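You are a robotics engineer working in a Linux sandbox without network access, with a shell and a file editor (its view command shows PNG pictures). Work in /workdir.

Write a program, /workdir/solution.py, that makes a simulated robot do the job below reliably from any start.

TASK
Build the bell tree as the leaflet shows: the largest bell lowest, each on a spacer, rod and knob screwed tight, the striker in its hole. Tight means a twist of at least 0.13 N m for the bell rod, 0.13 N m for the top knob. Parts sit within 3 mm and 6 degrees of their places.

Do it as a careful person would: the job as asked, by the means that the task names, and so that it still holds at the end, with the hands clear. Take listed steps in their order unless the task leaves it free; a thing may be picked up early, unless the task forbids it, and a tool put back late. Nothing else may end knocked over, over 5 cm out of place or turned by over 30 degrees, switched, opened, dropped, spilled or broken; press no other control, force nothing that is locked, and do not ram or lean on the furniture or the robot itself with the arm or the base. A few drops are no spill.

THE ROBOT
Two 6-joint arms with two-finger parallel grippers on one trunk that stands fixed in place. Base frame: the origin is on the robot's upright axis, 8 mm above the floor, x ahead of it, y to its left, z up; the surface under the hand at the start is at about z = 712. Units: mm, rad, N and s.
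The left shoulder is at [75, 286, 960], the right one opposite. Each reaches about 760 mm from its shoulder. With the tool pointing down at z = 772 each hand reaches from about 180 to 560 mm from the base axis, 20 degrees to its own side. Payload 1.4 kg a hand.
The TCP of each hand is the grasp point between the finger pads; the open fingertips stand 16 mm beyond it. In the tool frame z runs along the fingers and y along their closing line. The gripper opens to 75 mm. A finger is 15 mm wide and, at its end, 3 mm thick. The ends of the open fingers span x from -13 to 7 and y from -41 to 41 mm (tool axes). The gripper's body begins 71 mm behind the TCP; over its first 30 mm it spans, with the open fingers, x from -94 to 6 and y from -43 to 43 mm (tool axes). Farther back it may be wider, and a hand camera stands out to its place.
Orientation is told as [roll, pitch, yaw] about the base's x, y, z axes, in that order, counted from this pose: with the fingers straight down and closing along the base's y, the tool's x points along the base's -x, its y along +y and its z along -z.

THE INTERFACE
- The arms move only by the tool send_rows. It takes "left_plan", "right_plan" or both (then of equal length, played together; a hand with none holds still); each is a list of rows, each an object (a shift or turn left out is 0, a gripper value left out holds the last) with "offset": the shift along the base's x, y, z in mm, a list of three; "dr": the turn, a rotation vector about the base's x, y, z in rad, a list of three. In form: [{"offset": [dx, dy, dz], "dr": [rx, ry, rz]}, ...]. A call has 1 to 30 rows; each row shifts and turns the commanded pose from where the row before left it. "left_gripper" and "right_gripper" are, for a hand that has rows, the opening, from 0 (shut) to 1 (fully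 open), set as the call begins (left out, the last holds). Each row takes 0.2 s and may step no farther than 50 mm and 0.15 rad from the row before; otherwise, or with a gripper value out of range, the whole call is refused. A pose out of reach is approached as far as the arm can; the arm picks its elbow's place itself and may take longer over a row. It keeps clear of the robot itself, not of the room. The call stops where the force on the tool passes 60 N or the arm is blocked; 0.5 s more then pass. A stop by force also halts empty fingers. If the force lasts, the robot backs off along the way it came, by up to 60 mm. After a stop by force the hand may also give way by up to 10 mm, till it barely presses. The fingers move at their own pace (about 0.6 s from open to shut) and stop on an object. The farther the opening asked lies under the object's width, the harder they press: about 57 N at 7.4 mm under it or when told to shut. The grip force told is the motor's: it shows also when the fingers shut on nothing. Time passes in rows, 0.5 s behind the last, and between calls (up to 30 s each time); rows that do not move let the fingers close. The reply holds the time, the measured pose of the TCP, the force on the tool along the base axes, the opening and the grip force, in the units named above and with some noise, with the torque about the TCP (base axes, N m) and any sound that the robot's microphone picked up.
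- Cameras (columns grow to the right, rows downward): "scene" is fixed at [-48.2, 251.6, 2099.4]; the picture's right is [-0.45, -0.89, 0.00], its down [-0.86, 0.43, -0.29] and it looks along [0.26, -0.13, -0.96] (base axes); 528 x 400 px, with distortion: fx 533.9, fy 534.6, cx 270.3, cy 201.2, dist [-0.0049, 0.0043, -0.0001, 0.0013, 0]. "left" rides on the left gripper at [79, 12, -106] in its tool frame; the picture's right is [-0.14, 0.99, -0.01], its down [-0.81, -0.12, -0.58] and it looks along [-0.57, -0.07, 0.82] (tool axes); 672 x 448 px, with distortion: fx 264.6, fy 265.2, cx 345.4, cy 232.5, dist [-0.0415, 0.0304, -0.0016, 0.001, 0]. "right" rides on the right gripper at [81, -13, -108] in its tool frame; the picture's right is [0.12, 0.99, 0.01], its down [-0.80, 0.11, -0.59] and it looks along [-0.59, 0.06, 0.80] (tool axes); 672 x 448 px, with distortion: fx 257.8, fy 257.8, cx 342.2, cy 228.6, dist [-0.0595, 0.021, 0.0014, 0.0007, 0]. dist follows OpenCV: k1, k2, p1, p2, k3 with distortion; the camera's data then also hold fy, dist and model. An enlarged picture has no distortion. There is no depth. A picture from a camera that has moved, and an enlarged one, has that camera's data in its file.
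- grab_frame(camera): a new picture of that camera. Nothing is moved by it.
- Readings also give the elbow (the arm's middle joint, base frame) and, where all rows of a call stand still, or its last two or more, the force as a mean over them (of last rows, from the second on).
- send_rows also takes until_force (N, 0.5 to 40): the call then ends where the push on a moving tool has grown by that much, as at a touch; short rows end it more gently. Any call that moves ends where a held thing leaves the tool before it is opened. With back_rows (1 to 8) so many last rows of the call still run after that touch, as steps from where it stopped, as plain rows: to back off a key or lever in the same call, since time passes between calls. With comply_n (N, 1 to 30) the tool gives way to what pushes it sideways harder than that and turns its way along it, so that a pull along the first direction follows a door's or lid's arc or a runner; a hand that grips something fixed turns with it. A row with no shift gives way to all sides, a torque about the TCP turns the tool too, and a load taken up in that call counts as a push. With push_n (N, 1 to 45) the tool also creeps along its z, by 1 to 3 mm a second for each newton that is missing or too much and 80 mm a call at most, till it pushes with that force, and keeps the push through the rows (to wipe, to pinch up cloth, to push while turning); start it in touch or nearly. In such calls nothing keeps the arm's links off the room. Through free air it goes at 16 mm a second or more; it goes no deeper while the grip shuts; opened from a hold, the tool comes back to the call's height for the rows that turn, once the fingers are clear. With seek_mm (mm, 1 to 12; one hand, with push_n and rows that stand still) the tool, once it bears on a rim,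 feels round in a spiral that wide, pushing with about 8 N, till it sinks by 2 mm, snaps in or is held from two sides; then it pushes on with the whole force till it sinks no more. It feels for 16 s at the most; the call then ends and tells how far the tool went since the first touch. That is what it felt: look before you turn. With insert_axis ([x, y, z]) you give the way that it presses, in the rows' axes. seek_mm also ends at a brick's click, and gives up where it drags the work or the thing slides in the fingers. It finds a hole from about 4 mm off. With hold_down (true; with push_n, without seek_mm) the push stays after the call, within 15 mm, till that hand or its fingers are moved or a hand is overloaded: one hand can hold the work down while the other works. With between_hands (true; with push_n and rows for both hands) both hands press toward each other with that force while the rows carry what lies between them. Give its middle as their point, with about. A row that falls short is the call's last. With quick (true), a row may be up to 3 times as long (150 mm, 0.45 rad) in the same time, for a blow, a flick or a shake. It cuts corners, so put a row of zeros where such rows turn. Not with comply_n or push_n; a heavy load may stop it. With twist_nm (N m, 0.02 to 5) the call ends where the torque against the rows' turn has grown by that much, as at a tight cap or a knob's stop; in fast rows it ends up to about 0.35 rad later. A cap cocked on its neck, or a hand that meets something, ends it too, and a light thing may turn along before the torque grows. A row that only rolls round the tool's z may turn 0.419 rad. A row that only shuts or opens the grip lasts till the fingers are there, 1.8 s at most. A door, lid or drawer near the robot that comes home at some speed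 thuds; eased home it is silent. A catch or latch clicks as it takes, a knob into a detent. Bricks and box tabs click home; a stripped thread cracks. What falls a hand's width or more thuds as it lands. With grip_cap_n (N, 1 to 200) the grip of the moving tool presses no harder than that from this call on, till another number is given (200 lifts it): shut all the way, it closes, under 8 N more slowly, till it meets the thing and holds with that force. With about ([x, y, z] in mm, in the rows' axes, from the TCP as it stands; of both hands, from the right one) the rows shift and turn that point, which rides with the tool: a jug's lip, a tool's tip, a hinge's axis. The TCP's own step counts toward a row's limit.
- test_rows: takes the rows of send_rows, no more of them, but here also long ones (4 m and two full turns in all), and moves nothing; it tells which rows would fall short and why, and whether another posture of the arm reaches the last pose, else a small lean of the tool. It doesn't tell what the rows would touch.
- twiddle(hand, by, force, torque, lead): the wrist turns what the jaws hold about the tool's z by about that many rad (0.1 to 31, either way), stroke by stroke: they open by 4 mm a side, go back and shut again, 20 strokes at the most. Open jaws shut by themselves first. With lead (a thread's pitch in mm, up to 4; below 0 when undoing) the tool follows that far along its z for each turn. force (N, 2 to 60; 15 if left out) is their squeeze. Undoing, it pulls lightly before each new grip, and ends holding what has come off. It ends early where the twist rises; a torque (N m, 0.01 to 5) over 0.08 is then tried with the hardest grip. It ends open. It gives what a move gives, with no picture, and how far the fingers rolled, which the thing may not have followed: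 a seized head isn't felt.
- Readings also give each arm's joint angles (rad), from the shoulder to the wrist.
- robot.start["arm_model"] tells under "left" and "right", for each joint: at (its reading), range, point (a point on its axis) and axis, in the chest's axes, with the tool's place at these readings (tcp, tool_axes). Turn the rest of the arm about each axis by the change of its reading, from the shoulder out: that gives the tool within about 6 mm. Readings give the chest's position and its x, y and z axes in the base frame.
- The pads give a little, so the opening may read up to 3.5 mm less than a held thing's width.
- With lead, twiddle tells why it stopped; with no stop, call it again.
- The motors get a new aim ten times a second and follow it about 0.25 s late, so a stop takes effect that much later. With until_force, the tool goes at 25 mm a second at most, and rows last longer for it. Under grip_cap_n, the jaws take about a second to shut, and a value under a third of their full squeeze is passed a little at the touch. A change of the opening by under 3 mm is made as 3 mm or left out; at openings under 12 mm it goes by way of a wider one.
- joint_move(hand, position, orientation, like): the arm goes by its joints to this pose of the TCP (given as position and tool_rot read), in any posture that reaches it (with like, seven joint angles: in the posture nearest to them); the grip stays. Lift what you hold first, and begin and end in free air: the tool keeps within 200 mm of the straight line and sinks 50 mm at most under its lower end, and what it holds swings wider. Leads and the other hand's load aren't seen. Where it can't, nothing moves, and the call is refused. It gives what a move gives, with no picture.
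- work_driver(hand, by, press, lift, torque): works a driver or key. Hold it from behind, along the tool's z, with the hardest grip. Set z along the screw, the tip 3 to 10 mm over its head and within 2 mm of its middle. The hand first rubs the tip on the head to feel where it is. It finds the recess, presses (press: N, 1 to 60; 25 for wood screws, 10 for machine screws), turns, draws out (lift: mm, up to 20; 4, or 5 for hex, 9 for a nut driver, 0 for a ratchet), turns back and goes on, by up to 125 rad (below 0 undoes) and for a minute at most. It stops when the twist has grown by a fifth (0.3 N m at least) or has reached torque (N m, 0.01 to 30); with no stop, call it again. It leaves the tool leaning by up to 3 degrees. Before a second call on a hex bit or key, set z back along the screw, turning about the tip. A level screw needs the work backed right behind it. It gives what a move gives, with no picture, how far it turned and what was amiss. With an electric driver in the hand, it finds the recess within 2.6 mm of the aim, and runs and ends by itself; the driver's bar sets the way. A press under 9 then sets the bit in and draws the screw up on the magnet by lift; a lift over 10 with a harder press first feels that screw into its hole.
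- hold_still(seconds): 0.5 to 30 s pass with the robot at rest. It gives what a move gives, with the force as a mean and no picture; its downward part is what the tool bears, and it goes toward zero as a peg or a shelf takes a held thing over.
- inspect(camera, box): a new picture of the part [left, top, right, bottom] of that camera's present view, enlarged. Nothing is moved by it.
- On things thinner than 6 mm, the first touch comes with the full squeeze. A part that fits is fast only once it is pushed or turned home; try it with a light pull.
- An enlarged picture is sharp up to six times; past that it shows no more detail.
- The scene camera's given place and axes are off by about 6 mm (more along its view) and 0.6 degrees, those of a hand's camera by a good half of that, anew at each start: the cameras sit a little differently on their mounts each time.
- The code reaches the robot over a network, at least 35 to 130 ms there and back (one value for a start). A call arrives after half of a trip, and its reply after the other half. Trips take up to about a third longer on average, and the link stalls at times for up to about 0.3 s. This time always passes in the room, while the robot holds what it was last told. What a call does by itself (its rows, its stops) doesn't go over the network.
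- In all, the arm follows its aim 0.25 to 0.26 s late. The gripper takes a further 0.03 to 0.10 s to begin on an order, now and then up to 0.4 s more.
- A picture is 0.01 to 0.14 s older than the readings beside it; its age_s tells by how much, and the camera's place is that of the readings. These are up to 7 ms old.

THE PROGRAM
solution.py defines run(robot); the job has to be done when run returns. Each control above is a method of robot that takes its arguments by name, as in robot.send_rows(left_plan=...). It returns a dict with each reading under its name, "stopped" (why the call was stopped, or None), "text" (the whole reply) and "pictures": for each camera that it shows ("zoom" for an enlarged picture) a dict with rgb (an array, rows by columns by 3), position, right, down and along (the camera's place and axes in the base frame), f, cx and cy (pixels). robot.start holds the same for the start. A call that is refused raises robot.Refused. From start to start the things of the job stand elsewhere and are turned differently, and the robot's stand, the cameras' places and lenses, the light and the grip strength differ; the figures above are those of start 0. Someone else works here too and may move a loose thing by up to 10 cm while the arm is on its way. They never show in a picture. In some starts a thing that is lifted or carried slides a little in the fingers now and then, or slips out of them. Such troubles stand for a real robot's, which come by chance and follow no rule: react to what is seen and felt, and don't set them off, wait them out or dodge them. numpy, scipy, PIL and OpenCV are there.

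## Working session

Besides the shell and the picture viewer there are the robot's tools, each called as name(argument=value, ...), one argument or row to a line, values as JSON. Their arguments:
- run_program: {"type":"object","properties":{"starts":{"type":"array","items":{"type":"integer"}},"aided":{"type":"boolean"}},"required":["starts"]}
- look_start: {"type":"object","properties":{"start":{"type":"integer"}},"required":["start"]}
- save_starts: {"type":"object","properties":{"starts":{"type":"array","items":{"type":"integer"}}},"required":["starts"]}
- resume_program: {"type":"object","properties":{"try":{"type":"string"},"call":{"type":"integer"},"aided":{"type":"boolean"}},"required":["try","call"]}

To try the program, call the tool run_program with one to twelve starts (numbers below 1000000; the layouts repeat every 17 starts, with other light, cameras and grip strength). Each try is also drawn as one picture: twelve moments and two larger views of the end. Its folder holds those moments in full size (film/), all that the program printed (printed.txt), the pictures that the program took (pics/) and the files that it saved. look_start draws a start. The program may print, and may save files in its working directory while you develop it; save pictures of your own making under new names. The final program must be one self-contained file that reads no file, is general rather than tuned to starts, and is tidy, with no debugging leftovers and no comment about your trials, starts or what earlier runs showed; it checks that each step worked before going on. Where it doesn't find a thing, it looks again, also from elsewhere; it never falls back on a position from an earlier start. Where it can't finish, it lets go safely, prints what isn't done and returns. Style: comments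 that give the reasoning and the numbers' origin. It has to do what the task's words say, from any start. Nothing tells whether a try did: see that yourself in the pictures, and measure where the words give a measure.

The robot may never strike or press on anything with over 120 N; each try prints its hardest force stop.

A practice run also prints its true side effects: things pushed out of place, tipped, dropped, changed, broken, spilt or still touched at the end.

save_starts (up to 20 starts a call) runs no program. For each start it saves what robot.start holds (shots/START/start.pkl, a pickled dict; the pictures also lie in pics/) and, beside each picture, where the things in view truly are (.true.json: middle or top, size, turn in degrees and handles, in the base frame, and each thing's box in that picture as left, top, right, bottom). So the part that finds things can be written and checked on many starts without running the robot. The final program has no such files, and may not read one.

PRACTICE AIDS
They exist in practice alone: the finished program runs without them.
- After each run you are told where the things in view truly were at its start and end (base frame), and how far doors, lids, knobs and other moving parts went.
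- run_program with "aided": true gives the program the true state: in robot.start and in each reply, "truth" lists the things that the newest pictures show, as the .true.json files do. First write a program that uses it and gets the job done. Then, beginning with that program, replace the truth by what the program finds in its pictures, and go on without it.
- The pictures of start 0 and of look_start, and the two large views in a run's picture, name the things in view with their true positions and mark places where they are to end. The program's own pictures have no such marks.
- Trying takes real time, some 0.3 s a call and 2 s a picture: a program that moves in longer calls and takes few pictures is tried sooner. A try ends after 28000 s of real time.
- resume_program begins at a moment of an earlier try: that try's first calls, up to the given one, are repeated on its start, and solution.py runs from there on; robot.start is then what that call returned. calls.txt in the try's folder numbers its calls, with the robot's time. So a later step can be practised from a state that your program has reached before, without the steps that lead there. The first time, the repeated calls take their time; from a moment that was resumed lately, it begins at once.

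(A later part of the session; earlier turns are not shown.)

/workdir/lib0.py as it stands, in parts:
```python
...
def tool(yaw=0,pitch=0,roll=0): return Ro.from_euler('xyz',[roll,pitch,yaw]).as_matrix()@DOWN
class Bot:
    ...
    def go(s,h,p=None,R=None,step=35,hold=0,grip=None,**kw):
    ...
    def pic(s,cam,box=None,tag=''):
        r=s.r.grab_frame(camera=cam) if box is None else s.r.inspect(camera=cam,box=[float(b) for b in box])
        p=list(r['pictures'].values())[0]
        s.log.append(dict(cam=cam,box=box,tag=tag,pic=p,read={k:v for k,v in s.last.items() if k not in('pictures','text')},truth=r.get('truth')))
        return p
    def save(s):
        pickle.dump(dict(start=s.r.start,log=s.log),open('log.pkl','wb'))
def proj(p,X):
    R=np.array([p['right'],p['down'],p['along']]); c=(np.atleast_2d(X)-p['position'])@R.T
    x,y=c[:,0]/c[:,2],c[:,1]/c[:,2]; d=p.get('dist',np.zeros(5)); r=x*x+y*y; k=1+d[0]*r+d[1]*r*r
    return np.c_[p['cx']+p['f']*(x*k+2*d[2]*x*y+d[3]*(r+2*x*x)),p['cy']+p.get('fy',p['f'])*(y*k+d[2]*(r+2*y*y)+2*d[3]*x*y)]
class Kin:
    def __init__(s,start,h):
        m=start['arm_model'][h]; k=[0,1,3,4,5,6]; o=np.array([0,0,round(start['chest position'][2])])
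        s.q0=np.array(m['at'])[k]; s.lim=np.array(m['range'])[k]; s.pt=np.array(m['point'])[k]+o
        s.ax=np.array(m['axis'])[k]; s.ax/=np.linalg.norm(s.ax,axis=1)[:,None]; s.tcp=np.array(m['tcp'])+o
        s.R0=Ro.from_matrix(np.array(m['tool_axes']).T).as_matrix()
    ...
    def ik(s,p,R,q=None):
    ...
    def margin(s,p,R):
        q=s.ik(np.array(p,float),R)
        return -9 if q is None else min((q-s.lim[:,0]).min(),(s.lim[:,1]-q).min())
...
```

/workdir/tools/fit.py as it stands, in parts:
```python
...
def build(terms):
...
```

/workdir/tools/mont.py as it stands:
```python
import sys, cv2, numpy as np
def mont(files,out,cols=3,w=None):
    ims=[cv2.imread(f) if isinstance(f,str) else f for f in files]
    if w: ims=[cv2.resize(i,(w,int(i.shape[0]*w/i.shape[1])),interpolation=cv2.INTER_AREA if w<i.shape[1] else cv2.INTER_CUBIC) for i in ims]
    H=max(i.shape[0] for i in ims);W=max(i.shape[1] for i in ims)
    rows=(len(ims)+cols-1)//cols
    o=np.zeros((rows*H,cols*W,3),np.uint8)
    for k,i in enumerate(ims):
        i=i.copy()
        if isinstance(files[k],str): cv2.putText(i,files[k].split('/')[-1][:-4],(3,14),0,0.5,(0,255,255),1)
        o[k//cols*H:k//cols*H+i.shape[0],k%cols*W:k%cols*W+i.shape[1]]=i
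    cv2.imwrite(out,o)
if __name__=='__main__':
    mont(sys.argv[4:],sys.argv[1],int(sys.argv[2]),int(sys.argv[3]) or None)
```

View /workdir/my/m.png

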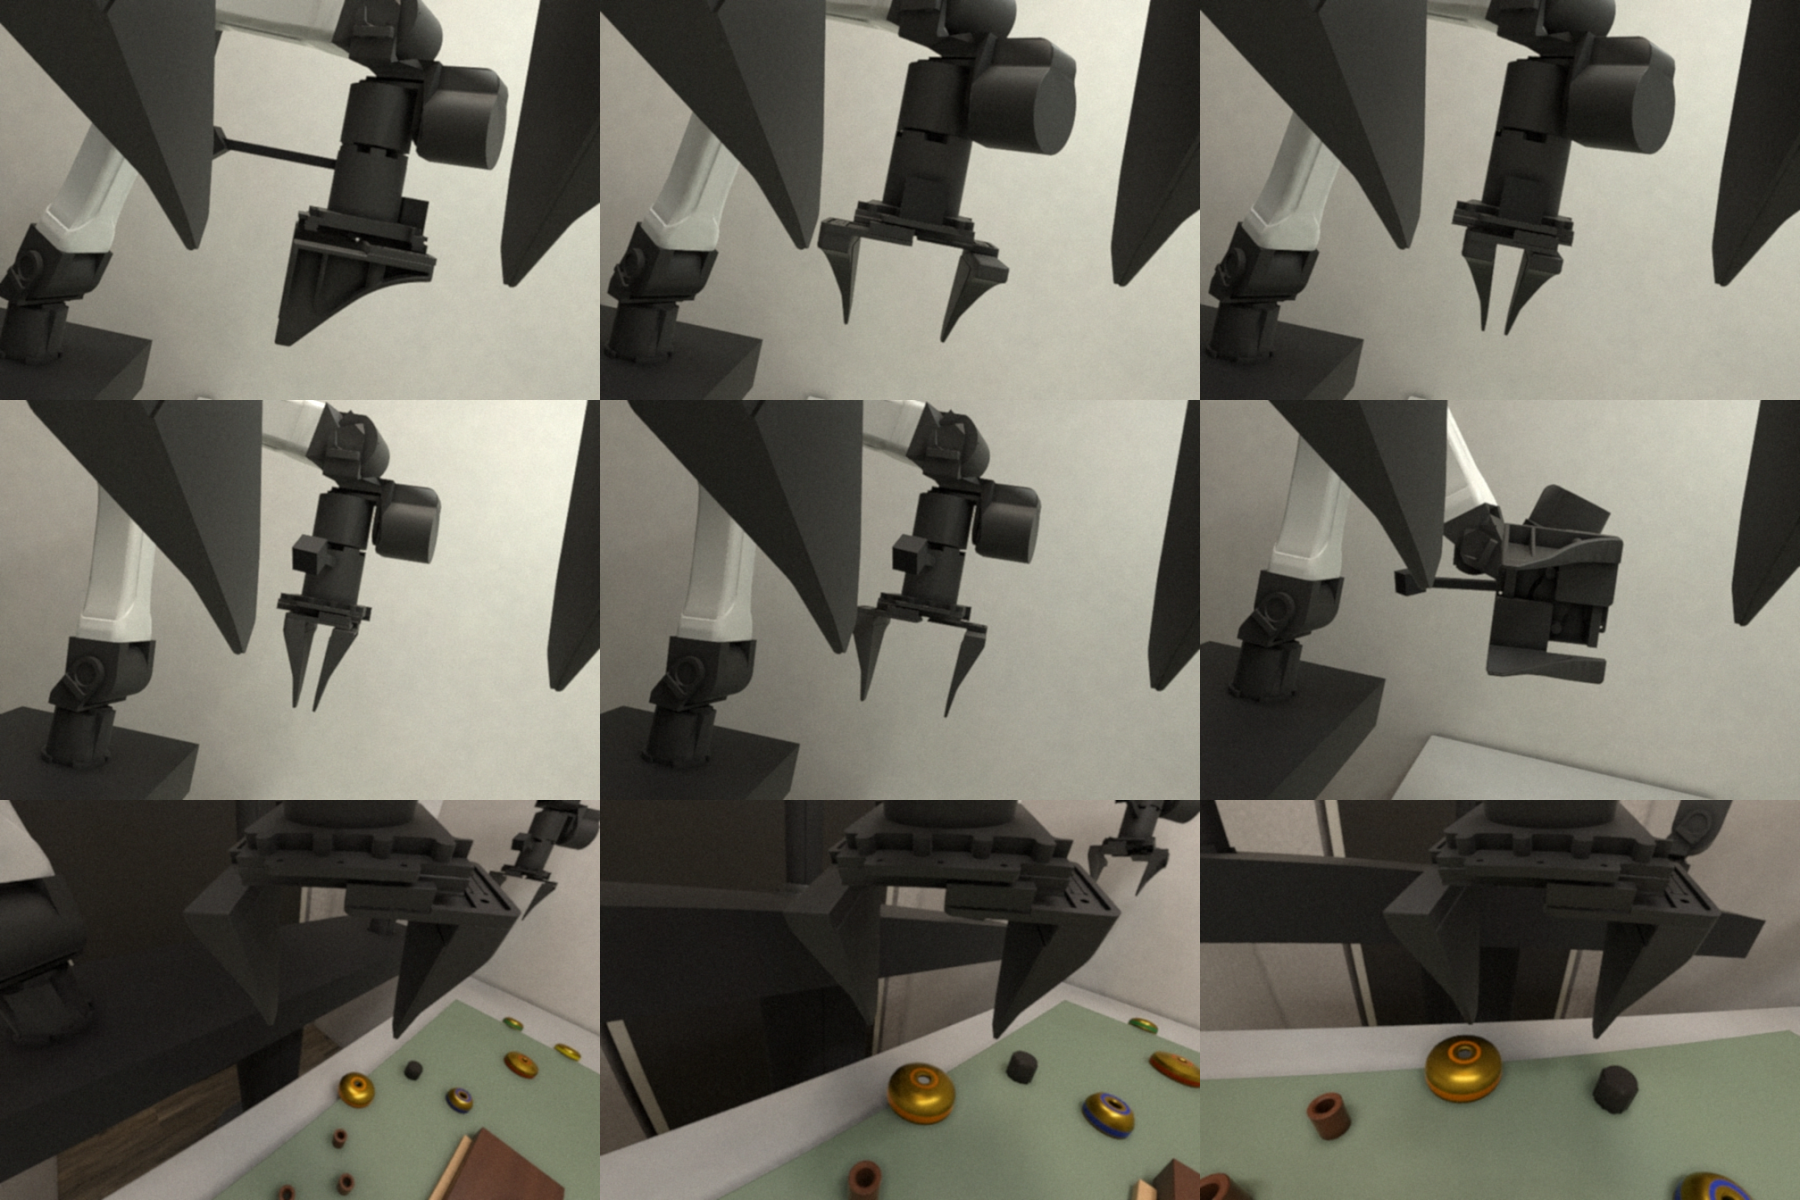

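```bash
cd /workdir; mkdir -p src; cat > src/a_geom.py <<'E'
import itertools

import cv2
import numpy as np
from scipy import ndimage, sparse
from scipy.optimize import least_squares
from scipy.spatial.transform import Rotation

UP = np.array([0.0, 0.0, 1.0])
HANDS = ("left", "right")


class Trouble(Exception):
    """A step did not work; the text tells what was seen or felt."""


# ------------------------------------------------------------------ geometry
# Poses are 4 x 4 matrices, lengths mm, angles rad.

def unit(v):
    v = np.asarray(v, float)
    return v / np.maximum(np.linalg.norm(v, axis=-1, keepdims=True), 1e-12)


def norm(v):
    return np.linalg.norm(v, axis=-1)


def angle(a, b):
    return np.arccos(np.clip(np.sum(unit(a) * unit(b), axis=-1), -1, 1))


def turn(vector):
    return Rotation.from_rotvec(vector).as_matrix()


def turn_vector(matrix):
    return Rotation.from_matrix(matrix).as_rotvec()


def turn_onto(a, b):
    """The least turn that takes direction a to direction b."""
    return turn(unit(np.cross(a, b) + [1e-9, 0, 0]) * angle(a, b))


def pose(rotation=np.eye(3), place=(0, 0, 0)):
    shape = np.broadcast_shapes(np.shape(rotation)[:-2], np.shape(place)[:-1])
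    result = np.zeros(shape + (4, 4))
    result[..., :3, :3], result[..., :3, 3], result[..., 3, 3] = rotation, place, 1
    return result


def shifted(frame, by):
    return pose(place=by) @ frame


def turned(frame, vector, about):
    rotation = turn(vector)
    return pose(rotation, about - rotation @ about) @ frame


def apply(frame, points):
    points = np.asarray(points, float)
    if points.ndim == 1:
        return frame[..., :3, :3] @ points + frame[..., :3, 3]
    return points @ np.swapaxes(frame[..., :3, :3], -1, -2) + frame[..., None, :3, 3]


def straight(start, end, step, step_angle=0.1):
    """Poses on the straight way from start (left out) to end."""
    shift = end[:3, 3] - start[:3, 3]
    spin = turn_vector(end[:3, :3] @ start[:3, :3].T)
    count = int(max(1, np.ceil(norm(shift) / step), np.ceil(norm(spin) / step_angle)))
    share = np.arange(1, count + 1)[:, None] / count
    return pose(turn(share * spin) @ start[:3, :3], start[:3, 3] + share * shift)


inverse = np.linalg.inv


# ---------------------------------------------------------------- kinematics
# Link lengths and joint ranges are those of robot.start["arm_model"]. The six angles here are: swing about the
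# upright, shoulder, elbow, wrist pitch, wrist side tilt (0 in the middle) and roll.

ARM_FOOT = {"left": np.array([60.0, 300.0, 960.0]), "right": np.array([60.0, -300.0, 960.0])}
SHOULDER_OUT, UPPER_ARM, FOREARM, ELBOW_CRANK, WRIST_LINK = 20.0, 264.0, 252.25, 0.2402, 74.0
WRIST_TO_TCP = np.array([44.0, 0.0, 166.3])
JOINT_RANGE = np.array([[-2.5, -1.53, 0.45, -1.535, -1.3, -2.059], [2.5, 2.05, 3.05, 1.535, 1.3, 2.059]])


def forward(hand, q):
    """Tool pose, and each joint's point and axis, for joint angles q[..., 6]."""
    q = np.asarray(q, float)
    zero = np.zeros_like(q[..., 0])
    out = np.stack([np.cos(q[..., 0]), np.sin(q[..., 0]), zero], -1)
    side = np.cross(UP, out)

    def leaning(by):
        return np.sin(by)[..., None] * out + np.cos(by)[..., None] * UP

    shoulder = ARM_FOOT[hand] + SHOULDER_OUT * out
    elbow = shoulder + UPPER_ARM * leaning(q[..., 1])
    pitch = elbow + FOREARM * leaning(q[..., 1] + q[..., 2] - ELBOW_CRANK)
    link = leaning(q[..., 1] + q[..., 2] + q[..., 3])
    wrist = pitch + WRIST_LINK * link
    across = np.cross(side, link)
    tilt, roll = q[..., 4, None], q[..., 5, None]
    z = np.cos(tilt) * link - np.sin(tilt) * side
    x = np.cos(roll) * across + np.sin(roll) * np.cross(z, across)
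    rotation = np.stack([x, np.cross(z, x), z], -1)
    points = np.stack([shoulder - SHOULDER_OUT * out, shoulder, elbow, pitch, wrist, wrist], -2)
    axes = np.stack([0 * out + UP, side, side, side, across, z], -2)
    return pose(rotation, wrist + rotation @ WRIST_TO_TCP), points, axes


def joint_angles(hand, tool):
    """Joint angles (elbow up) for tool poses; out of reach the elbow comes out straight, which is out of range."""
    rotation = tool[..., :3, :3]
    x, z = rotation[..., 0], rotation[..., 2]
    wrist = tool[..., :3, 3] - rotation @ WRIST_TO_TCP - ARM_FOOT[hand]
    out = unit(wrist * [1, 1, 0])
    side = np.cross(UP, out)
    lean = np.arctan2(np.sum(z * out, -1), z[..., 2]) % (2 * np.pi)
    r = norm(wrist[..., :2]) - SHOULDER_OUT - WRIST_LINK * np.sin(lean)
    h = wrist[..., 2] - WRIST_LINK * np.cos(lean)
    bend = np.arccos(np.clip((r * r + h * h - UPPER_ARM ** 2 - FOREARM ** 2) / (2 * UPPER_ARM * FOREARM), -1, 1))
    shoulder = np.arctan2(r, h) - np.arctan2(FOREARM * np.sin(bend), UPPER_ARM + FOREARM * np.cos(bend))
    across = np.cos(lean)[..., None] * out - np.sin(lean)[..., None] * UP
    return np.stack([np.arctan2(out[..., 1], out[..., 0]), shoulder, bend + ELBOW_CRANK,
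                     lean - shoulder - bend - ELBOW_CRANK, -np.arcsin(np.clip(np.sum(z * side, -1), -1, 1)),
                     np.arctan2(np.sum(x * np.cross(z, across), -1), np.sum(x * across, -1))], -1)


def joint_room(q):
    """How far the joint nearest to an end of its range is from it."""
    return np.minimum(q - JOINT_RANGE[0], JOINT_RANGE[1] - q).min(-1)
E
cat > tools/k2.py <<'E'
import sys,pickle; sys.path[:0]=['src','tools','.']
from a_geom import *
import lib0
np.set_printoptions(precision=2,suppress=True,linewidth=200)
def own(h,q):
    q=np.delete(q,2); s=-1 if h=='left' else 1
    return np.array([s*q[0],q[1],q[2],q[3],s*(q[4]-np.pi/2),s*q[5]])
E=[]
for s in range(57):
    d=pickle.load(open(f'shots/{s}/start.pkl','rb'))
    for h in HANDS:
        m=d['arm_model'][h]; q=own(h,m['at']); T=forward(h,q)[0]; R=np.array(m['tool_axes']).T
        E.append(np.r_[T[:3,3]-m['tcp']-[0,0,960],1000*turn_vector(T[:3,:3]@R.T),np.abs(joint_angles(h,T)-q).max(),d['chest position']])
print(np.mean(E,0),np.std(E,0))
# backlash test
def sk(v): return np.array([[0,-v[2],v[1]],[v[2],0,-v[0]],[-v[1],v[0],0]])
for run in ('007_start13','007_start2'):
    S=pickle.load(open(f'my/sfm_{run}.pkl','rb'))
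    for terms in (['off','mount','sag'],['off','mount','sag','dir'],['off','mount','sag','sg'],['off','mount','sag','sg','dir']):
        A=[];b=[];Wt=[];prev=None
        for i,(h,tag,rd) in enumerate(S['meta']):
            q=own(h,rd[h+'_joint angles']); T,P,X=forward(h,q); c=S['C0'][i]; R=T[:3,:3]; pv,prev=prev,(h,T)
            if tag!='rand' or pv is None or pv[0]!=h: continue
            W=straight(pv[1],T,5,.02); qs=joint_angles(h,W); st=np.zeros(6)
            for dq in np.diff(qs,axis=0): st=np.clip(st+dq/.0025,-1,1)
            J=np.vstack([np.cross(X,c-P).T,X.T]); g=np.cross(X,apply(T,[-44,0,-120])-P)[:,2]/300
            cols={'off':J*.05,'mount':np.block([[R*2,0*R],[0*R,R*.004]]),'sag':J*.01745*g,'dir':J*.01745*st*.2,'sg':J*.01745*np.tanh(g*100)*.2}
            M=np.hstack([cols[t] for t in terms]); G=10*np.block([[np.eye(3),-sk(c-[450,0,900])*.01745,(c-[450,0,900])[:,None]*.01],[0*R,np.eye(3)*.01745,np.zeros((3,1))]])
            A.append(np.hstack([M*(h=='left'),M*(h=='right'),G])); b.append(np.r_[S['C'][i]-c,turn_vector(S['R'][i]@S['R0'][i].T)])
            Wt.append(np.linalg.cholesky(np.linalg.inv(2*np.linalg.inv(S['info'][i])+np.diag([.1]*3+[.001**2]*3))).T)
        A,b,Wt=map(np.array,(A,b,Wt)); AW=(Wt@A).reshape(-1,A.shape[2]); bw=(Wt@b[...,None]).ravel()
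        x=np.linalg.solve(AW.T@AW+np.eye(A.shape[2]),AW.T@bw); r=b-A@x
        print(terms,'chi',np.sqrt(np.mean((AW@x-bw)**2)).round(2),'rms',np.r_[r[:,:3].std(0),np.degrees(r[:,3:].std(0))])
    print(x[:-7].reshape(-1,6))
E
python3 tools/k2.py; python3 - <<'E'
import sys; sys.path[:0]=['/workdir','/workdir/tools']
from lib0 import *
from mont import mont
import itertools
L=pickle.load(open('runs/008_start13/log.pkl','rb'))['log']
P=[pickle.load(open(f'shots/{s}/start.pkl','rb'))['pictures']['scene'] for s in (3,4,9,15)]+[L[-1]['pic'],L[-2]['pic']]
ims=[]
for p in P:
    im=p['rgb'][...,::-1].copy(); im=(255*(im/255)**.6).astype('u1')
    lo=[-130,-400,830];hi=[140,400,893]
    for ax in range(3):
        for c in itertools.product(*[(lo[k],hi[k]) if k!=ax else (0,) for k in range(3)]):
            X=np.tile(np.array(c,float),(40,1)); X[:,ax]=np.linspace(lo[ax],hi[ax],40)
            X=X[(X-p['position'])@p['along']>80]
            for u in (proj(p,X) if len(X) else []):
                if abs(u).max()<2000: cv2.circle(im,tuple(np.round(u).astype(int)),1,(0,0,255),-1)
    ims.append(im)
mont(ims,'my/m.png',3,560)
E
```

```text
[  0.01  -0.01   0.    -0.01  -0.01   0.     0.    -0.01   0.03 960.01] [0.03 0.03 0.03 0.06 0.07 0.07 0.   0.11 0.1  0.1 ]
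['off', 'mount', 'sag'] chi 1.66 rms [0.71 0.73 0.94 0.12 0.08 0.14]
['off', 'mount', 'sag', 'dir'] chi 1.43 rms [0.68 0.67 0.92 0.11 0.08 0.09]
['off', 'mount', 'sag', 'sg'] chi 1.62 rms [0.7  0.73 0.92 0.12 0.08 0.13]
['off', 'mount', 'sag', 'sg', 'dir'] chi 1.38 rms [0.68 0.67 0.89 0.11 0.08 0.09]
[[ 0.33  0.43  0.16 -0.51  0.1  -0.37]
 [ 0.42  0.27 -0.28 -1.84  0.53 -0.02]
 [ 0.   -0.08  0.84 -1.39  0.18  0.  ]
 [ 0.   -0.03 -0.01 -0.75 -0.38  0.  ]
 [-0.49 -0.03 -0.15 -0.09 -0.18  0.12]
 [ 0.21  0.11 -0.   -1.17 -0.22 -1.57]
 [ 0.16  3.04 -1.49  0.28  1.47 -0.88]
 [ 0.   -0.36 -0.11 -0.81 -2.19  0.  ]
 [ 0.   -0.01  0.    0.08 -0.46  0.  ]
 [-0.6  -0.1  -0.09 -0.14 -0.22 -0.19]]
['off', 'mount', 'sag'] chi 1.23 rms [0.61 0.54 0.72 0.08 0.09 0.1 ]
['off', 'mount', 'sag', 'dir'] chi 0.95 rms [0.59 0.41 0.67 0.07 0.09 0.06]
['off', 'mount', 'sag', 'sg'] chi 1.2 rms [0.6  0.54 0.72 0.07 0.09 0.1 ]
['off', 'mount', 'sag', 'sg', 'dir'] chi 0.91 rms [0.59 0.41 0.68 0.06 0.08 0.06]
[[ 0.81  0.12  0.13 -0.11  0.39  1.1 ]
 [ 0.07  1.51 -0.99 -0.1  -0.79 -0.3 ]
 [ 0.   -0.35 -0.07 -1.18 -1.5   0.  ]
 [ 0.   -0.01 -0.01 -0.41 -0.49  0.  ]
 [-0.41 -0.05 -0.01  0.06 -0.11 -0.13]
 [ 0.47  0.15 -0.15 -1.49 -0.55  0.2 ]
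 [-1.19  0.99 -0.37  0.23  0.2  -0.21]
 [ 0.   -0.38  0.02 -0.39 -0.72  0.  ]
 [ 0.   -0.01  0.01  0.1  -0.41  0.  ]
 [-0.65 -0.11 -0.11 -0.14 -0.21 -0.15]]
```

View /workdir/my/m.png

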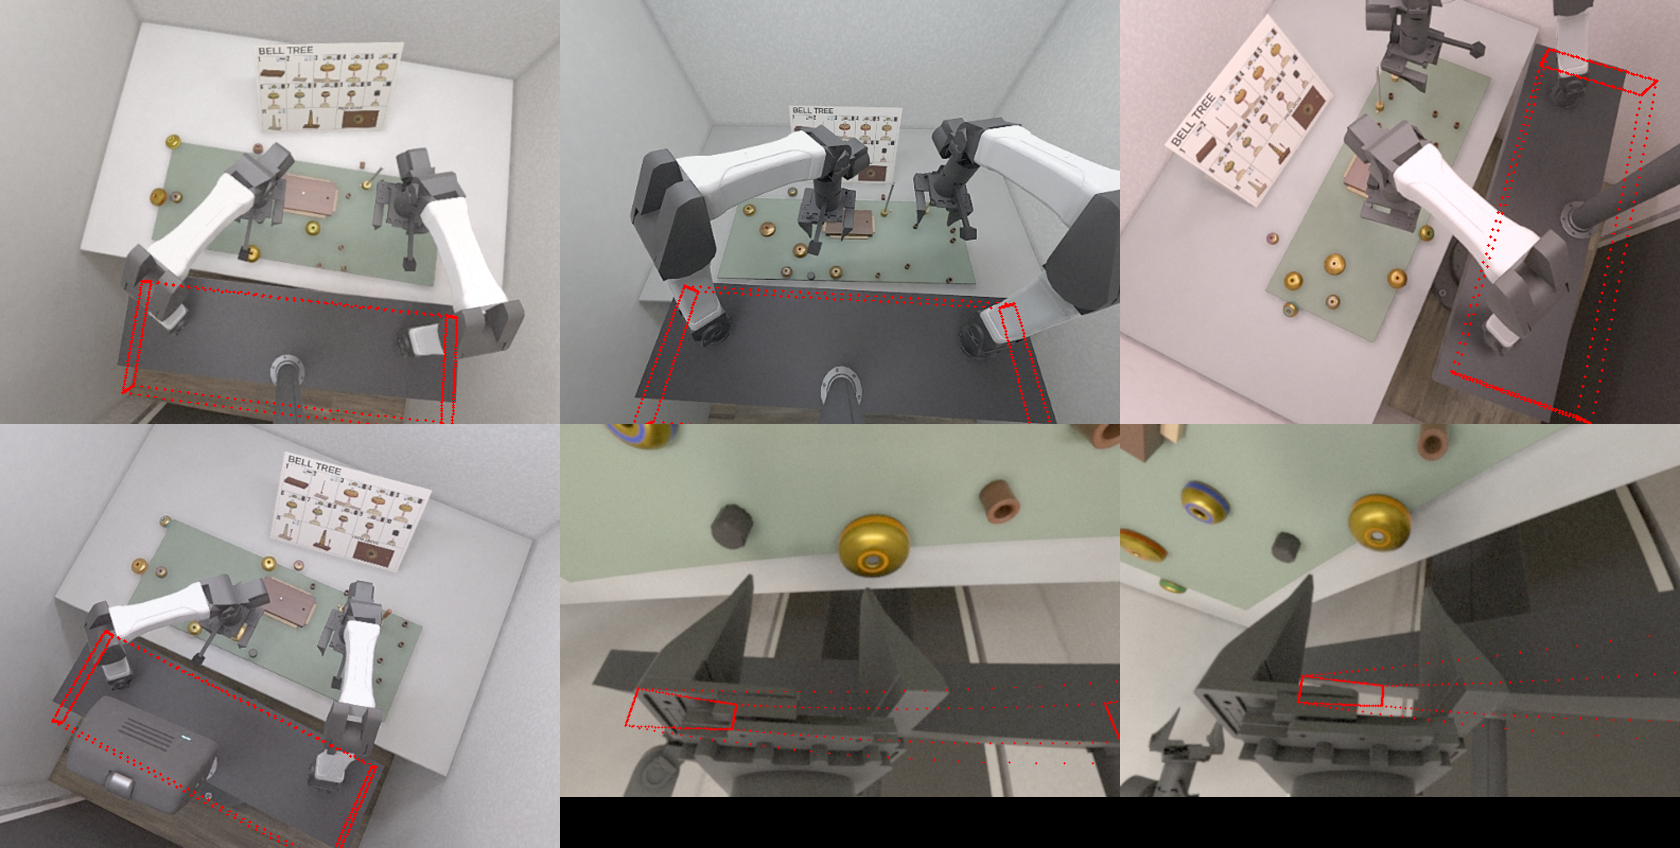

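```bash
cd /workdir
cat > src/b_view.py <<'E'


# ------------------------------------------------------------------ pictures

class View:
    """A picture with its lens data and the pose of its camera (x right, y down, z along the view)."""

    def __init__(self, picture):
        self.rgb = np.asarray(picture["rgb"])
        self.focal = np.array([picture["f"], picture.get("fy", picture["f"])], float)
        self.centre = np.array([picture["cx"], picture["cy"]], float)
        self.dist = np.array(picture.get("dist", np.zeros(5)), float)
        self.size = np.array(self.rgb.shape[1::-1])
        axes = np.column_stack([picture["right"], picture["down"], picture["along"]])
        self.frame = pose(Rotation.from_matrix(axes).as_matrix(), picture["position"])
        # Filled in by the arm that took the picture:
        self.hand = self.joints = self.play = self.tool = self.opening = None
        self.white = np.ones(3)

    @property
    def place(self):
        return self.frame[:3, 3]

    def local(self, points):
        return (np.asarray(points, float) - self.place) @ self.frame[:3, :3]

    def project(self, points):
        local = self.local(points)
        depth = np.maximum(local[..., 2], 1e-3)
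        x, y = local[..., 0] / depth, local[..., 1] / depth
        # The lens polynomial only holds within the picture; far outside it must not fold points back in.
        x, y = np.clip(x, -3, 3), np.clip(y, -3, 3)
        r2 = np.minimum(x * x + y * y, 4)
        k1, k2, p1, p2, k3 = self.dist
        gain = 1 + r2 * (k1 + r2 * (k2 + r2 * k3))
        return self.centre + self.focal * np.stack([x * gain + 2 * p1 * x * y + p2 * (r2 + 2 * x * x),
                                                    y * gain + p1 * (r2 + 2 * y * y) + 2 * p2 * x * y], -1)

    def sights(self, pixels):
        """Lines of sight in the camera's axes, scaled to depth 1."""
        matrix = np.array([[self.focal[0], 0, self.centre[0]], [0, self.focal[1], self.centre[1]], [0, 0, 1]])
        flat = cv2.undistortPointsIter(np.asarray(pixels, float).reshape(-1, 1, 2), matrix, self.dist, None, None,
                                       (cv2.TERM_CRITERIA_COUNT, 20, 0)).reshape(-1, 2)
        return np.column_stack([flat, np.ones(len(flat))])

    def rays(self, pixels):
        return unit(self.sights(pixels) @ self.frame[:3, :3].T)

    def inside(self, pixels, border=0):
        return np.all((pixels >= border) & (pixels <= self.size - 1 - border), axis=-1)

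    def pixels_per_mm(self, point):
        return self.focal[0] / np.maximum(self.local(point)[..., 2], 1)


def sample(image, pixels):
    """Image values at pixels[rows, columns, 2], interpolated."""
    return cv2.remap(image, np.asarray(pixels, np.float32), None, cv2.INTER_LINEAR, borderMode=cv2.BORDER_REPLICATE)


def nearest_to_lines(starts, directions, groups=None):
    """For each group of lines, the point nearest to them all."""
    groups = np.zeros(len(starts), int) if groups is None else groups
    across = np.eye(3) - directions[:, :, None] * directions[:, None, :]
    matrix, target = np.zeros((groups.max() + 1, 3, 3)), np.zeros((groups.max() + 1, 3, 1))
    np.add.at(matrix, groups, across)
    np.add.at(target, groups, across @ starts[:, :, None])
    return np.linalg.solve(matrix + 1e-9 * np.eye(3), target)[:, :, 0]
E
cat > tools/build.sh <<'E'
#!/bin/bash
cd /workdir; cat src/*.py > core.py; cat core.py "$@" > solution.py; python3 -m py_compile solution.py
E
chmod +x tools/build.sh; mkdir -p dev
cat lib0.py > solution.py; cat >> solution.py <<'E'
SURVEY=[(270,110,1010,-20,0,0),(300,20,1010,-95,0,15),(330,60,1040,20,5,-20),(430,40,1010,-10,25,20),(480,-40,1010,5,35,0),(440,130,1080,-50,35,-20),
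(400,200,1005,-100,5,20),(290,230,1005,60,-5,0),(260,330,1005,-10,-5,0),(430,330,1005,10,15,0),(500,350,1010,-50,30,10),(330,450,1080,-40,25,-20),(400,520,1005,-70,0,-25),(270,480,1005,15,0,0)]
def run(robot):
    b=Bot(robot)
    park={'left':[270,480,1010],'right':[270,-480,1010]}
    for h in park:
        p=b.pose(h)[0]; b.go(h,[min(p[0],330),p[1],1010]); b.go(h,park[h])
    for h,sg in (('left',1),('right',-1)):
        K=Kin(robot.start,h)
        b.go(h,[330,sg*480,1010],tool(sg*.5,-.4))
        for g in (1,.25):
            b.go(h,grip=g,hold=4); f=b.pic(h,tag='f'); p,R=b.pose(h)
            for y in (-1,1):
                u=proj(f,p+R@[7,y*(b.last[h+'_opening']/2+1.5),15])[0]
                b.pic(h,[u[0]-56,u[1]-37.3,u[0]+56,u[1]+37.3],tag='tip')
        b.go(h,grip=0.03,hold=3)
        for x,y,z,yaw,t,roll in SURVEY:
            p=np.array([x,sg*y,z]); R=tool(*np.radians([sg*yaw,-t,sg*roll]))
            if K.margin(p,R)<.02: print('skip',h,x,y); continue
            b.go(h,p,R,hold=1); b.pic(h,tag='survey')
        b.go(h,park[h],tool())
    b.save()
E
python3 - <<'E'
import pickle
exec(open('/workdir/solution.py').read())
K=Kin(pickle.load(open('/workdir/shots/0/start.pkl','rb')),'left')
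for x,y,z,yaw,t,roll in SURVEY:
    R=tool(*np.radians([yaw,-t,roll])); p=np.array([x,y,z]); print(x,y,round(K.margin(p,R),2),K.ik(p,R))
E
```

```text
270 110 0.08 [0.68 0.21 1.48 1.46 1.57 0.34]
300 20 0.22 [ 1.03  0.36  1.31  1.32  1.78 -0.65]
330 60 0.34 [0.56 0.15 1.47 1.19 1.43 0.92]
430 40 -0.05 [0.75 0.83 0.55 1.59 2.1  0.61]
480 -40 -9 None
440 130 0.01 [ 0.23  0.54  0.78  1.53  0.93 -0.65]
400 200 0.53 [ 0.41  0.02  1.75  1.01  1.57 -1.32]
290 230 0.1 [ 0.08 -0.03  1.78  1.44  1.49  1.12]
260 330 0.05 [-0.08 -0.03  1.77  1.48  1.59 -0.25]
430 330 0.32 [-0.08  0.32  1.34  1.22  1.59  0.09]
500 350 0.51 [-0.17  0.36  1.31  1.03  1.23 -0.91]
330 450 -0.59 [-0.63  0.54  0.75  2.12  1.09 -1.48]
400 520 -9 None
270 480 0.1 [-0.65  0.17  1.54  1.43  1.57 -0.39]
```

```bash
cd /workdir; cat > tools/design.py <<'E'
import sys,pickle; sys.path[:0]=['src','tools','.']
from a_geom import *
from lib0 import tool
np.set_printoptions(precision=2,suppress=True,linewidth=200)
S=pickle.load(open('my/sfm_007_start13.pkl','rb')); X=S['X'][np.bincount(S['lab'],minlength=len(S['X']))>10]; L=X[X[:,0]>640]; print(np.percentile(L,[1,50,99],axis=0))
rng=np.random.default_rng(0); X=np.vstack([L[rng.choice(len(L),40)],X[X[:,0]<640][:6]])+[0,100,0]; X=np.vstack([X,X*[1,-1,1]])
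a=np.radians(38); M=pose(np.array([[0,1,0],[-np.cos(a),0,-np.sin(a)],[-np.sin(a),0,np.cos(a)]]).T,[82,0,-107])
def sk(v): z=0*v[...,0]; return np.stack([z,-v[...,2],v[...,1],v[...,2],z,-v[...,0],-v[...,1],v[...,0],z],-1).reshape(v.shape[:-1]+(3,3))
def vis(C,P):
    c=(P-C[:3,3])@C[:3,:3]; u=c[:,:2]/c[:,2:]; return (c[:,2]>0)&(abs(u[:,0])<1.05)&(abs(u[:,1])<.68)&(u[:,1]<-.13+abs(u[:,0])*1.6)
def B(h,T,pt):
    q=joint_angles(h,T); _,P,A=forward(h,q); J=np.vstack([np.cross(A,pt-P).T,A.T]); g=np.cross(A,apply(T,[-44,0,-120])-P)[:,2]/300
    R=T[:3,:3]; m=np.hstack([J*.04,J*g*np.array([0,.5,.5,1.5,2,0])*.0175,np.vstack([-sk(pt-T[:3,3])@R,R])*.004]); return m
grid=np.array([[x,y,740] for x in range(170,680,40) for y in range(-580,581,40)],float)
def info(c):
    H=np.zeros((30+3*len(X),)*2); cov=0
    for k,(h,sg) in enumerate((('left',1),('right',-1))):
        T=pose(tool(*np.radians([sg*c[3],-c[4],sg*c[5]])),[c[0],sg*c[1],c[2]]); C=T@M; v=np.nonzero(vis(C,X))[0]
        cov=cov+vis(C,grid)*(angle(grid-C[:3,3],-UP)<.9)
        if len(v)<15: continue
        V=X[v]-C[:3,3]; d=unit(V); P=(np.eye(3)-d[:,:,None]*d[:,None])/norm(V)[:,None,None]*280/.7
        Jc=np.concatenate([-P,P@sk(V)],2).reshape(-1,6); J=np.zeros((3*len(v),len(H))); J[:,15*k:15*k+15]=Jc@B(h,T,C[:3,3])
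        for i,j in enumerate(v): J[3*i:3*i+3,30+3*j:33+3*j]=P[i]
        H+=J.T@np.linalg.solve(np.eye(len(J))+Jc@np.diag([.5**2]*3+[.001**2]*3)@Jc.T,J)
    return H.astype('f4'),cov
cands=[]
while len(cands)<700:
    c=[rng.integers(24,53)*10,rng.integers(-8,50)*10,rng.choice([1010,1010,1010,1060]),rng.integers(-12,9)*10,rng.integers(-2,9)*5,rng.integers(-5,6)*5]
    T=pose(tool(*np.radians([c[3],-c[4],c[5]])),c[:3]); q=joint_angles('left',T)
    if joint_room(q)>.1 and abs(q[4])<.7 and apply(T,[82,0,-107])[0]>170: cands.append(c)
I=[info(c) for c in cands]
Wk=np.array([B('left',T,T[:3,3]) for T in [pose(tool(y,-.5),p) for p,y in (([450,0,950],-.6),([450,0,950],.1),([450,0,950],-1.3),([300,150,750],-.5),([580,350,740],0),([400,500,740],.8))]])*np.array([1,1,1,200,200,200])[:,None]; Wk=Wk.reshape(-1,15)
H0=np.diag(np.r_[np.ones(30),np.full(3*len(X),1e-5)])
def cost(H,cov):
    C=np.linalg.inv(H[:30,:30]-H[:30,30:]@np.linalg.solve(H[30:,30:],H[30:,:30]))[:15,:15]; e=np.sqrt(np.trace(Wk@C@Wk.T)/36); return e+4*np.mean(np.exp(-cov/2.)),e
sel=list(range(16))
for it in range(2):
    for k in range(16):
        H=H0+sum(I[j][0] for j in sel[:k]+sel[k+1:]); cv=sum(I[j][1] for j in sel[:k]+sel[k+1:])
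        opts=[j for j in rng.choice(700,250) if j not in sel]+[sel[k]]; cs=[cost(H+I[j][0],cv+I[j][1]) for j in opts]; sel[k]=opts[int(np.argmin([c[0] for c in cs]))]
    print(min(cs))
print(sum(I[j][1] for j in sel).reshape(13,-1))
print(sorted([tuple(int(v) for v in cands[j]) for j in sel],key=lambda c:c[1]))
E
time python3 tools/design.py
```

```text
[[ 647.31 -240.59  724.73]
 [ 727.36  -46.66  858.01]
 [ 926.56  148.69  963.09]]
(np.float64(0.7771554756568331), np.float64(0.6597881320707668))
(np.float64(0.7522977117636617), np.float64(0.6619845575292751))
[[ 5  5  6  7  7  7  6  6  6  7  7  6  7  9  8  8  9  7  6  7  7  6  6  6  7  7  7  6  5  5]
 [ 5  6  6  8  8  7  7  7  7  8  8  7  7  9  9  9  9  7  7  8  8  7  7  7  7  8  8  6  6  5]
 [ 5  6  7  8  8  8  8  7  7  9  8  8 10 12 10 10 12 10  8  8  9  7  7  8  8  8  8  7  6  5]
 [ 7  8  7  7  8  9  9  7  7  9  9 10 12 12 12 12 12 12 10  9  9  7  7  9  9  8  7  7  8  7]
 [ 8  8  8  8  9  9  9  8  8  9  9 11 13 12 12 12 12 13 11  9  9  8  8  9  9  9  8  8  8  8]
 [ 6  6  8  8  9  8  8  8  9  8  9 10 10 11 10 10 11 10 10  9  8  9  8  8  8  9  8  8  6  6]
 [ 6  7  7  8  9  9  9  9 11 11 12 11 10 12 10 10 12 10 11 12 11 11  9  9  9  9  8  7  7  6]
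 [ 6  6  7  7  6  7  6 10 10 10 12 12 11 14 15 15 14 11 12 12 10 10 10  6  7  6  7  7  6  6]
 [ 6  6  6  6  8  7  8  9  8  9 11 11 12 12 13 13 12 12 11 11  9  8  9  8  7  8  6  6  6  6]
 [ 6  6  6  6  7  8  9  9 10 12 10 11 12 13 13 13 13 12 11 10 12 10  9  9  8  7  6  6  6  6]
 [ 6  6  6  6  9  8 10 12 11 11 11 11 10 12 11 11 12 10 11 11 11 11 12 10  8  9  6  6  6  6]
 [ 4  6  6  8  8  8 10 11 10 12 11 11  8  8 11 11  8  8 11 11 12 10 11 10  8  8  8  6  6  4]
 [ 4  4  6  7  7  8 10 10 10  9  9  9  9  9  7  7  9  9  9  9  9 10 10 10  8  7  7  6  4  4]]
[(400, -80, 1060, 40, -10, -25), (300, -50, 1010, -10, 35, -25), (450, -20, 1010, -20, 35, 20), (240, 20, 1010, 60, -10, -20), (250, 160, 1010, -70, -5, 20), (350, 190, 1010, 60, -10, -15), (320, 210, 1060, 80, 0, -15), (450, 210, 1010, 10, 40, -20), (240, 220, 1060, -70, 25, 10), (290, 270, 1010, 40, -5, -10), (280, 330, 1060, 40, 10, -10), (340, 330, 1010, -50, -5, 5), (300, 380, 1010, 80, 0, -10), (300, 420, 1010, -40, -10, 20), (290, 450, 1010, 10, 15, -15), (290, 480, 1010, -60, -10, 5)]
real	0m8.178s
user	0m10.092s
sys	0m0.363s
```

```bash
cd /workdir; cat lib0.py > solution.py; cat >> solution.py <<'E'
SURVEY=[(290, 480, 1010, -60, -10, 5),(300, 420, 1010, -40, -10, 20),(340, 330, 1010, -50, -5, 5),(240, 220, 1060, -70, 25, 10),(250, 160, 1010, -70, -5, 20),(450, -20, 1010, -20, 35, 20),(300, -50, 1010, -10, 35, -25),(400, -80, 1060, 40, -10, -25),(240, 20, 1010, 60, -10, -20),(350, 190, 1010, 60, -10, -15),(320, 210, 1060, 80, 0, -15),(450, 210, 1010, 10, 40, -20),(290, 270, 1010, 40, -5, -10),(280, 330, 1060, 40, 10, -10),(300, 380, 1010, 80, 0, -10),(290, 450, 1010, 10, 15, -15)]
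def run(robot):
    b=Bot(robot); rng=np.random.default_rng(0)
    park={'left':[270,480,1010],'right':[270,-480,1010]}
    for h in park:
        p=b.pose(h)[0]; b.go(h,[min(p[0],330),p[1],1010]); b.go(h,park[h])
    for h,sg in (('left',1),('right',-1)):
        b.go(h,[330,sg*480,1010],tool(sg*.5,-.4))
        for g in (1,.25):
            b.go(h,grip=g,hold=4); f=b.pic(h,tag='f'); p,R=b.pose(h)
            for y in (-1,1):
                u=proj(f,p+R@[7,y*(b.last[h+'_opening']/2+1.5),15])[0]
                b.pic(h,[u[0]-56,u[1]-37.3,u[0]+56,u[1]+37.3],tag='tip')
        b.go(h,grip=0.03,hold=3)
        for x,y,z,yaw,t,roll in SURVEY:
            p=np.array([x,sg*y,z]); R=tool(*np.radians([sg*yaw,-t,sg*roll]))
            b.go(h,p,R,hold=1); f=b.pic(h,tag='survey')
            c=[]
            for t in b.log[-1]['truth']:
                if 'box' in t and t['size'][2]<30:
                    u=np.reshape(t['box'],(2,2)).mean(0); d=t['centre']-f['position']
                    if 56<u[0]<616 and 38<u[1]<410 and np.hypot(*d[:2])<-d[2]*.9: c.append((u,t['name']))
            for i in rng.permutation(len(c))[:1]:
                u=c[i][0]; b.pic(h,[u[0]-56,u[1]-37.3,u[0]+56,u[1]+37.3],tag=c[i][1])
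        b.go(h,park[h],tool())
    b.save()
E
```

```text
(no output)
```

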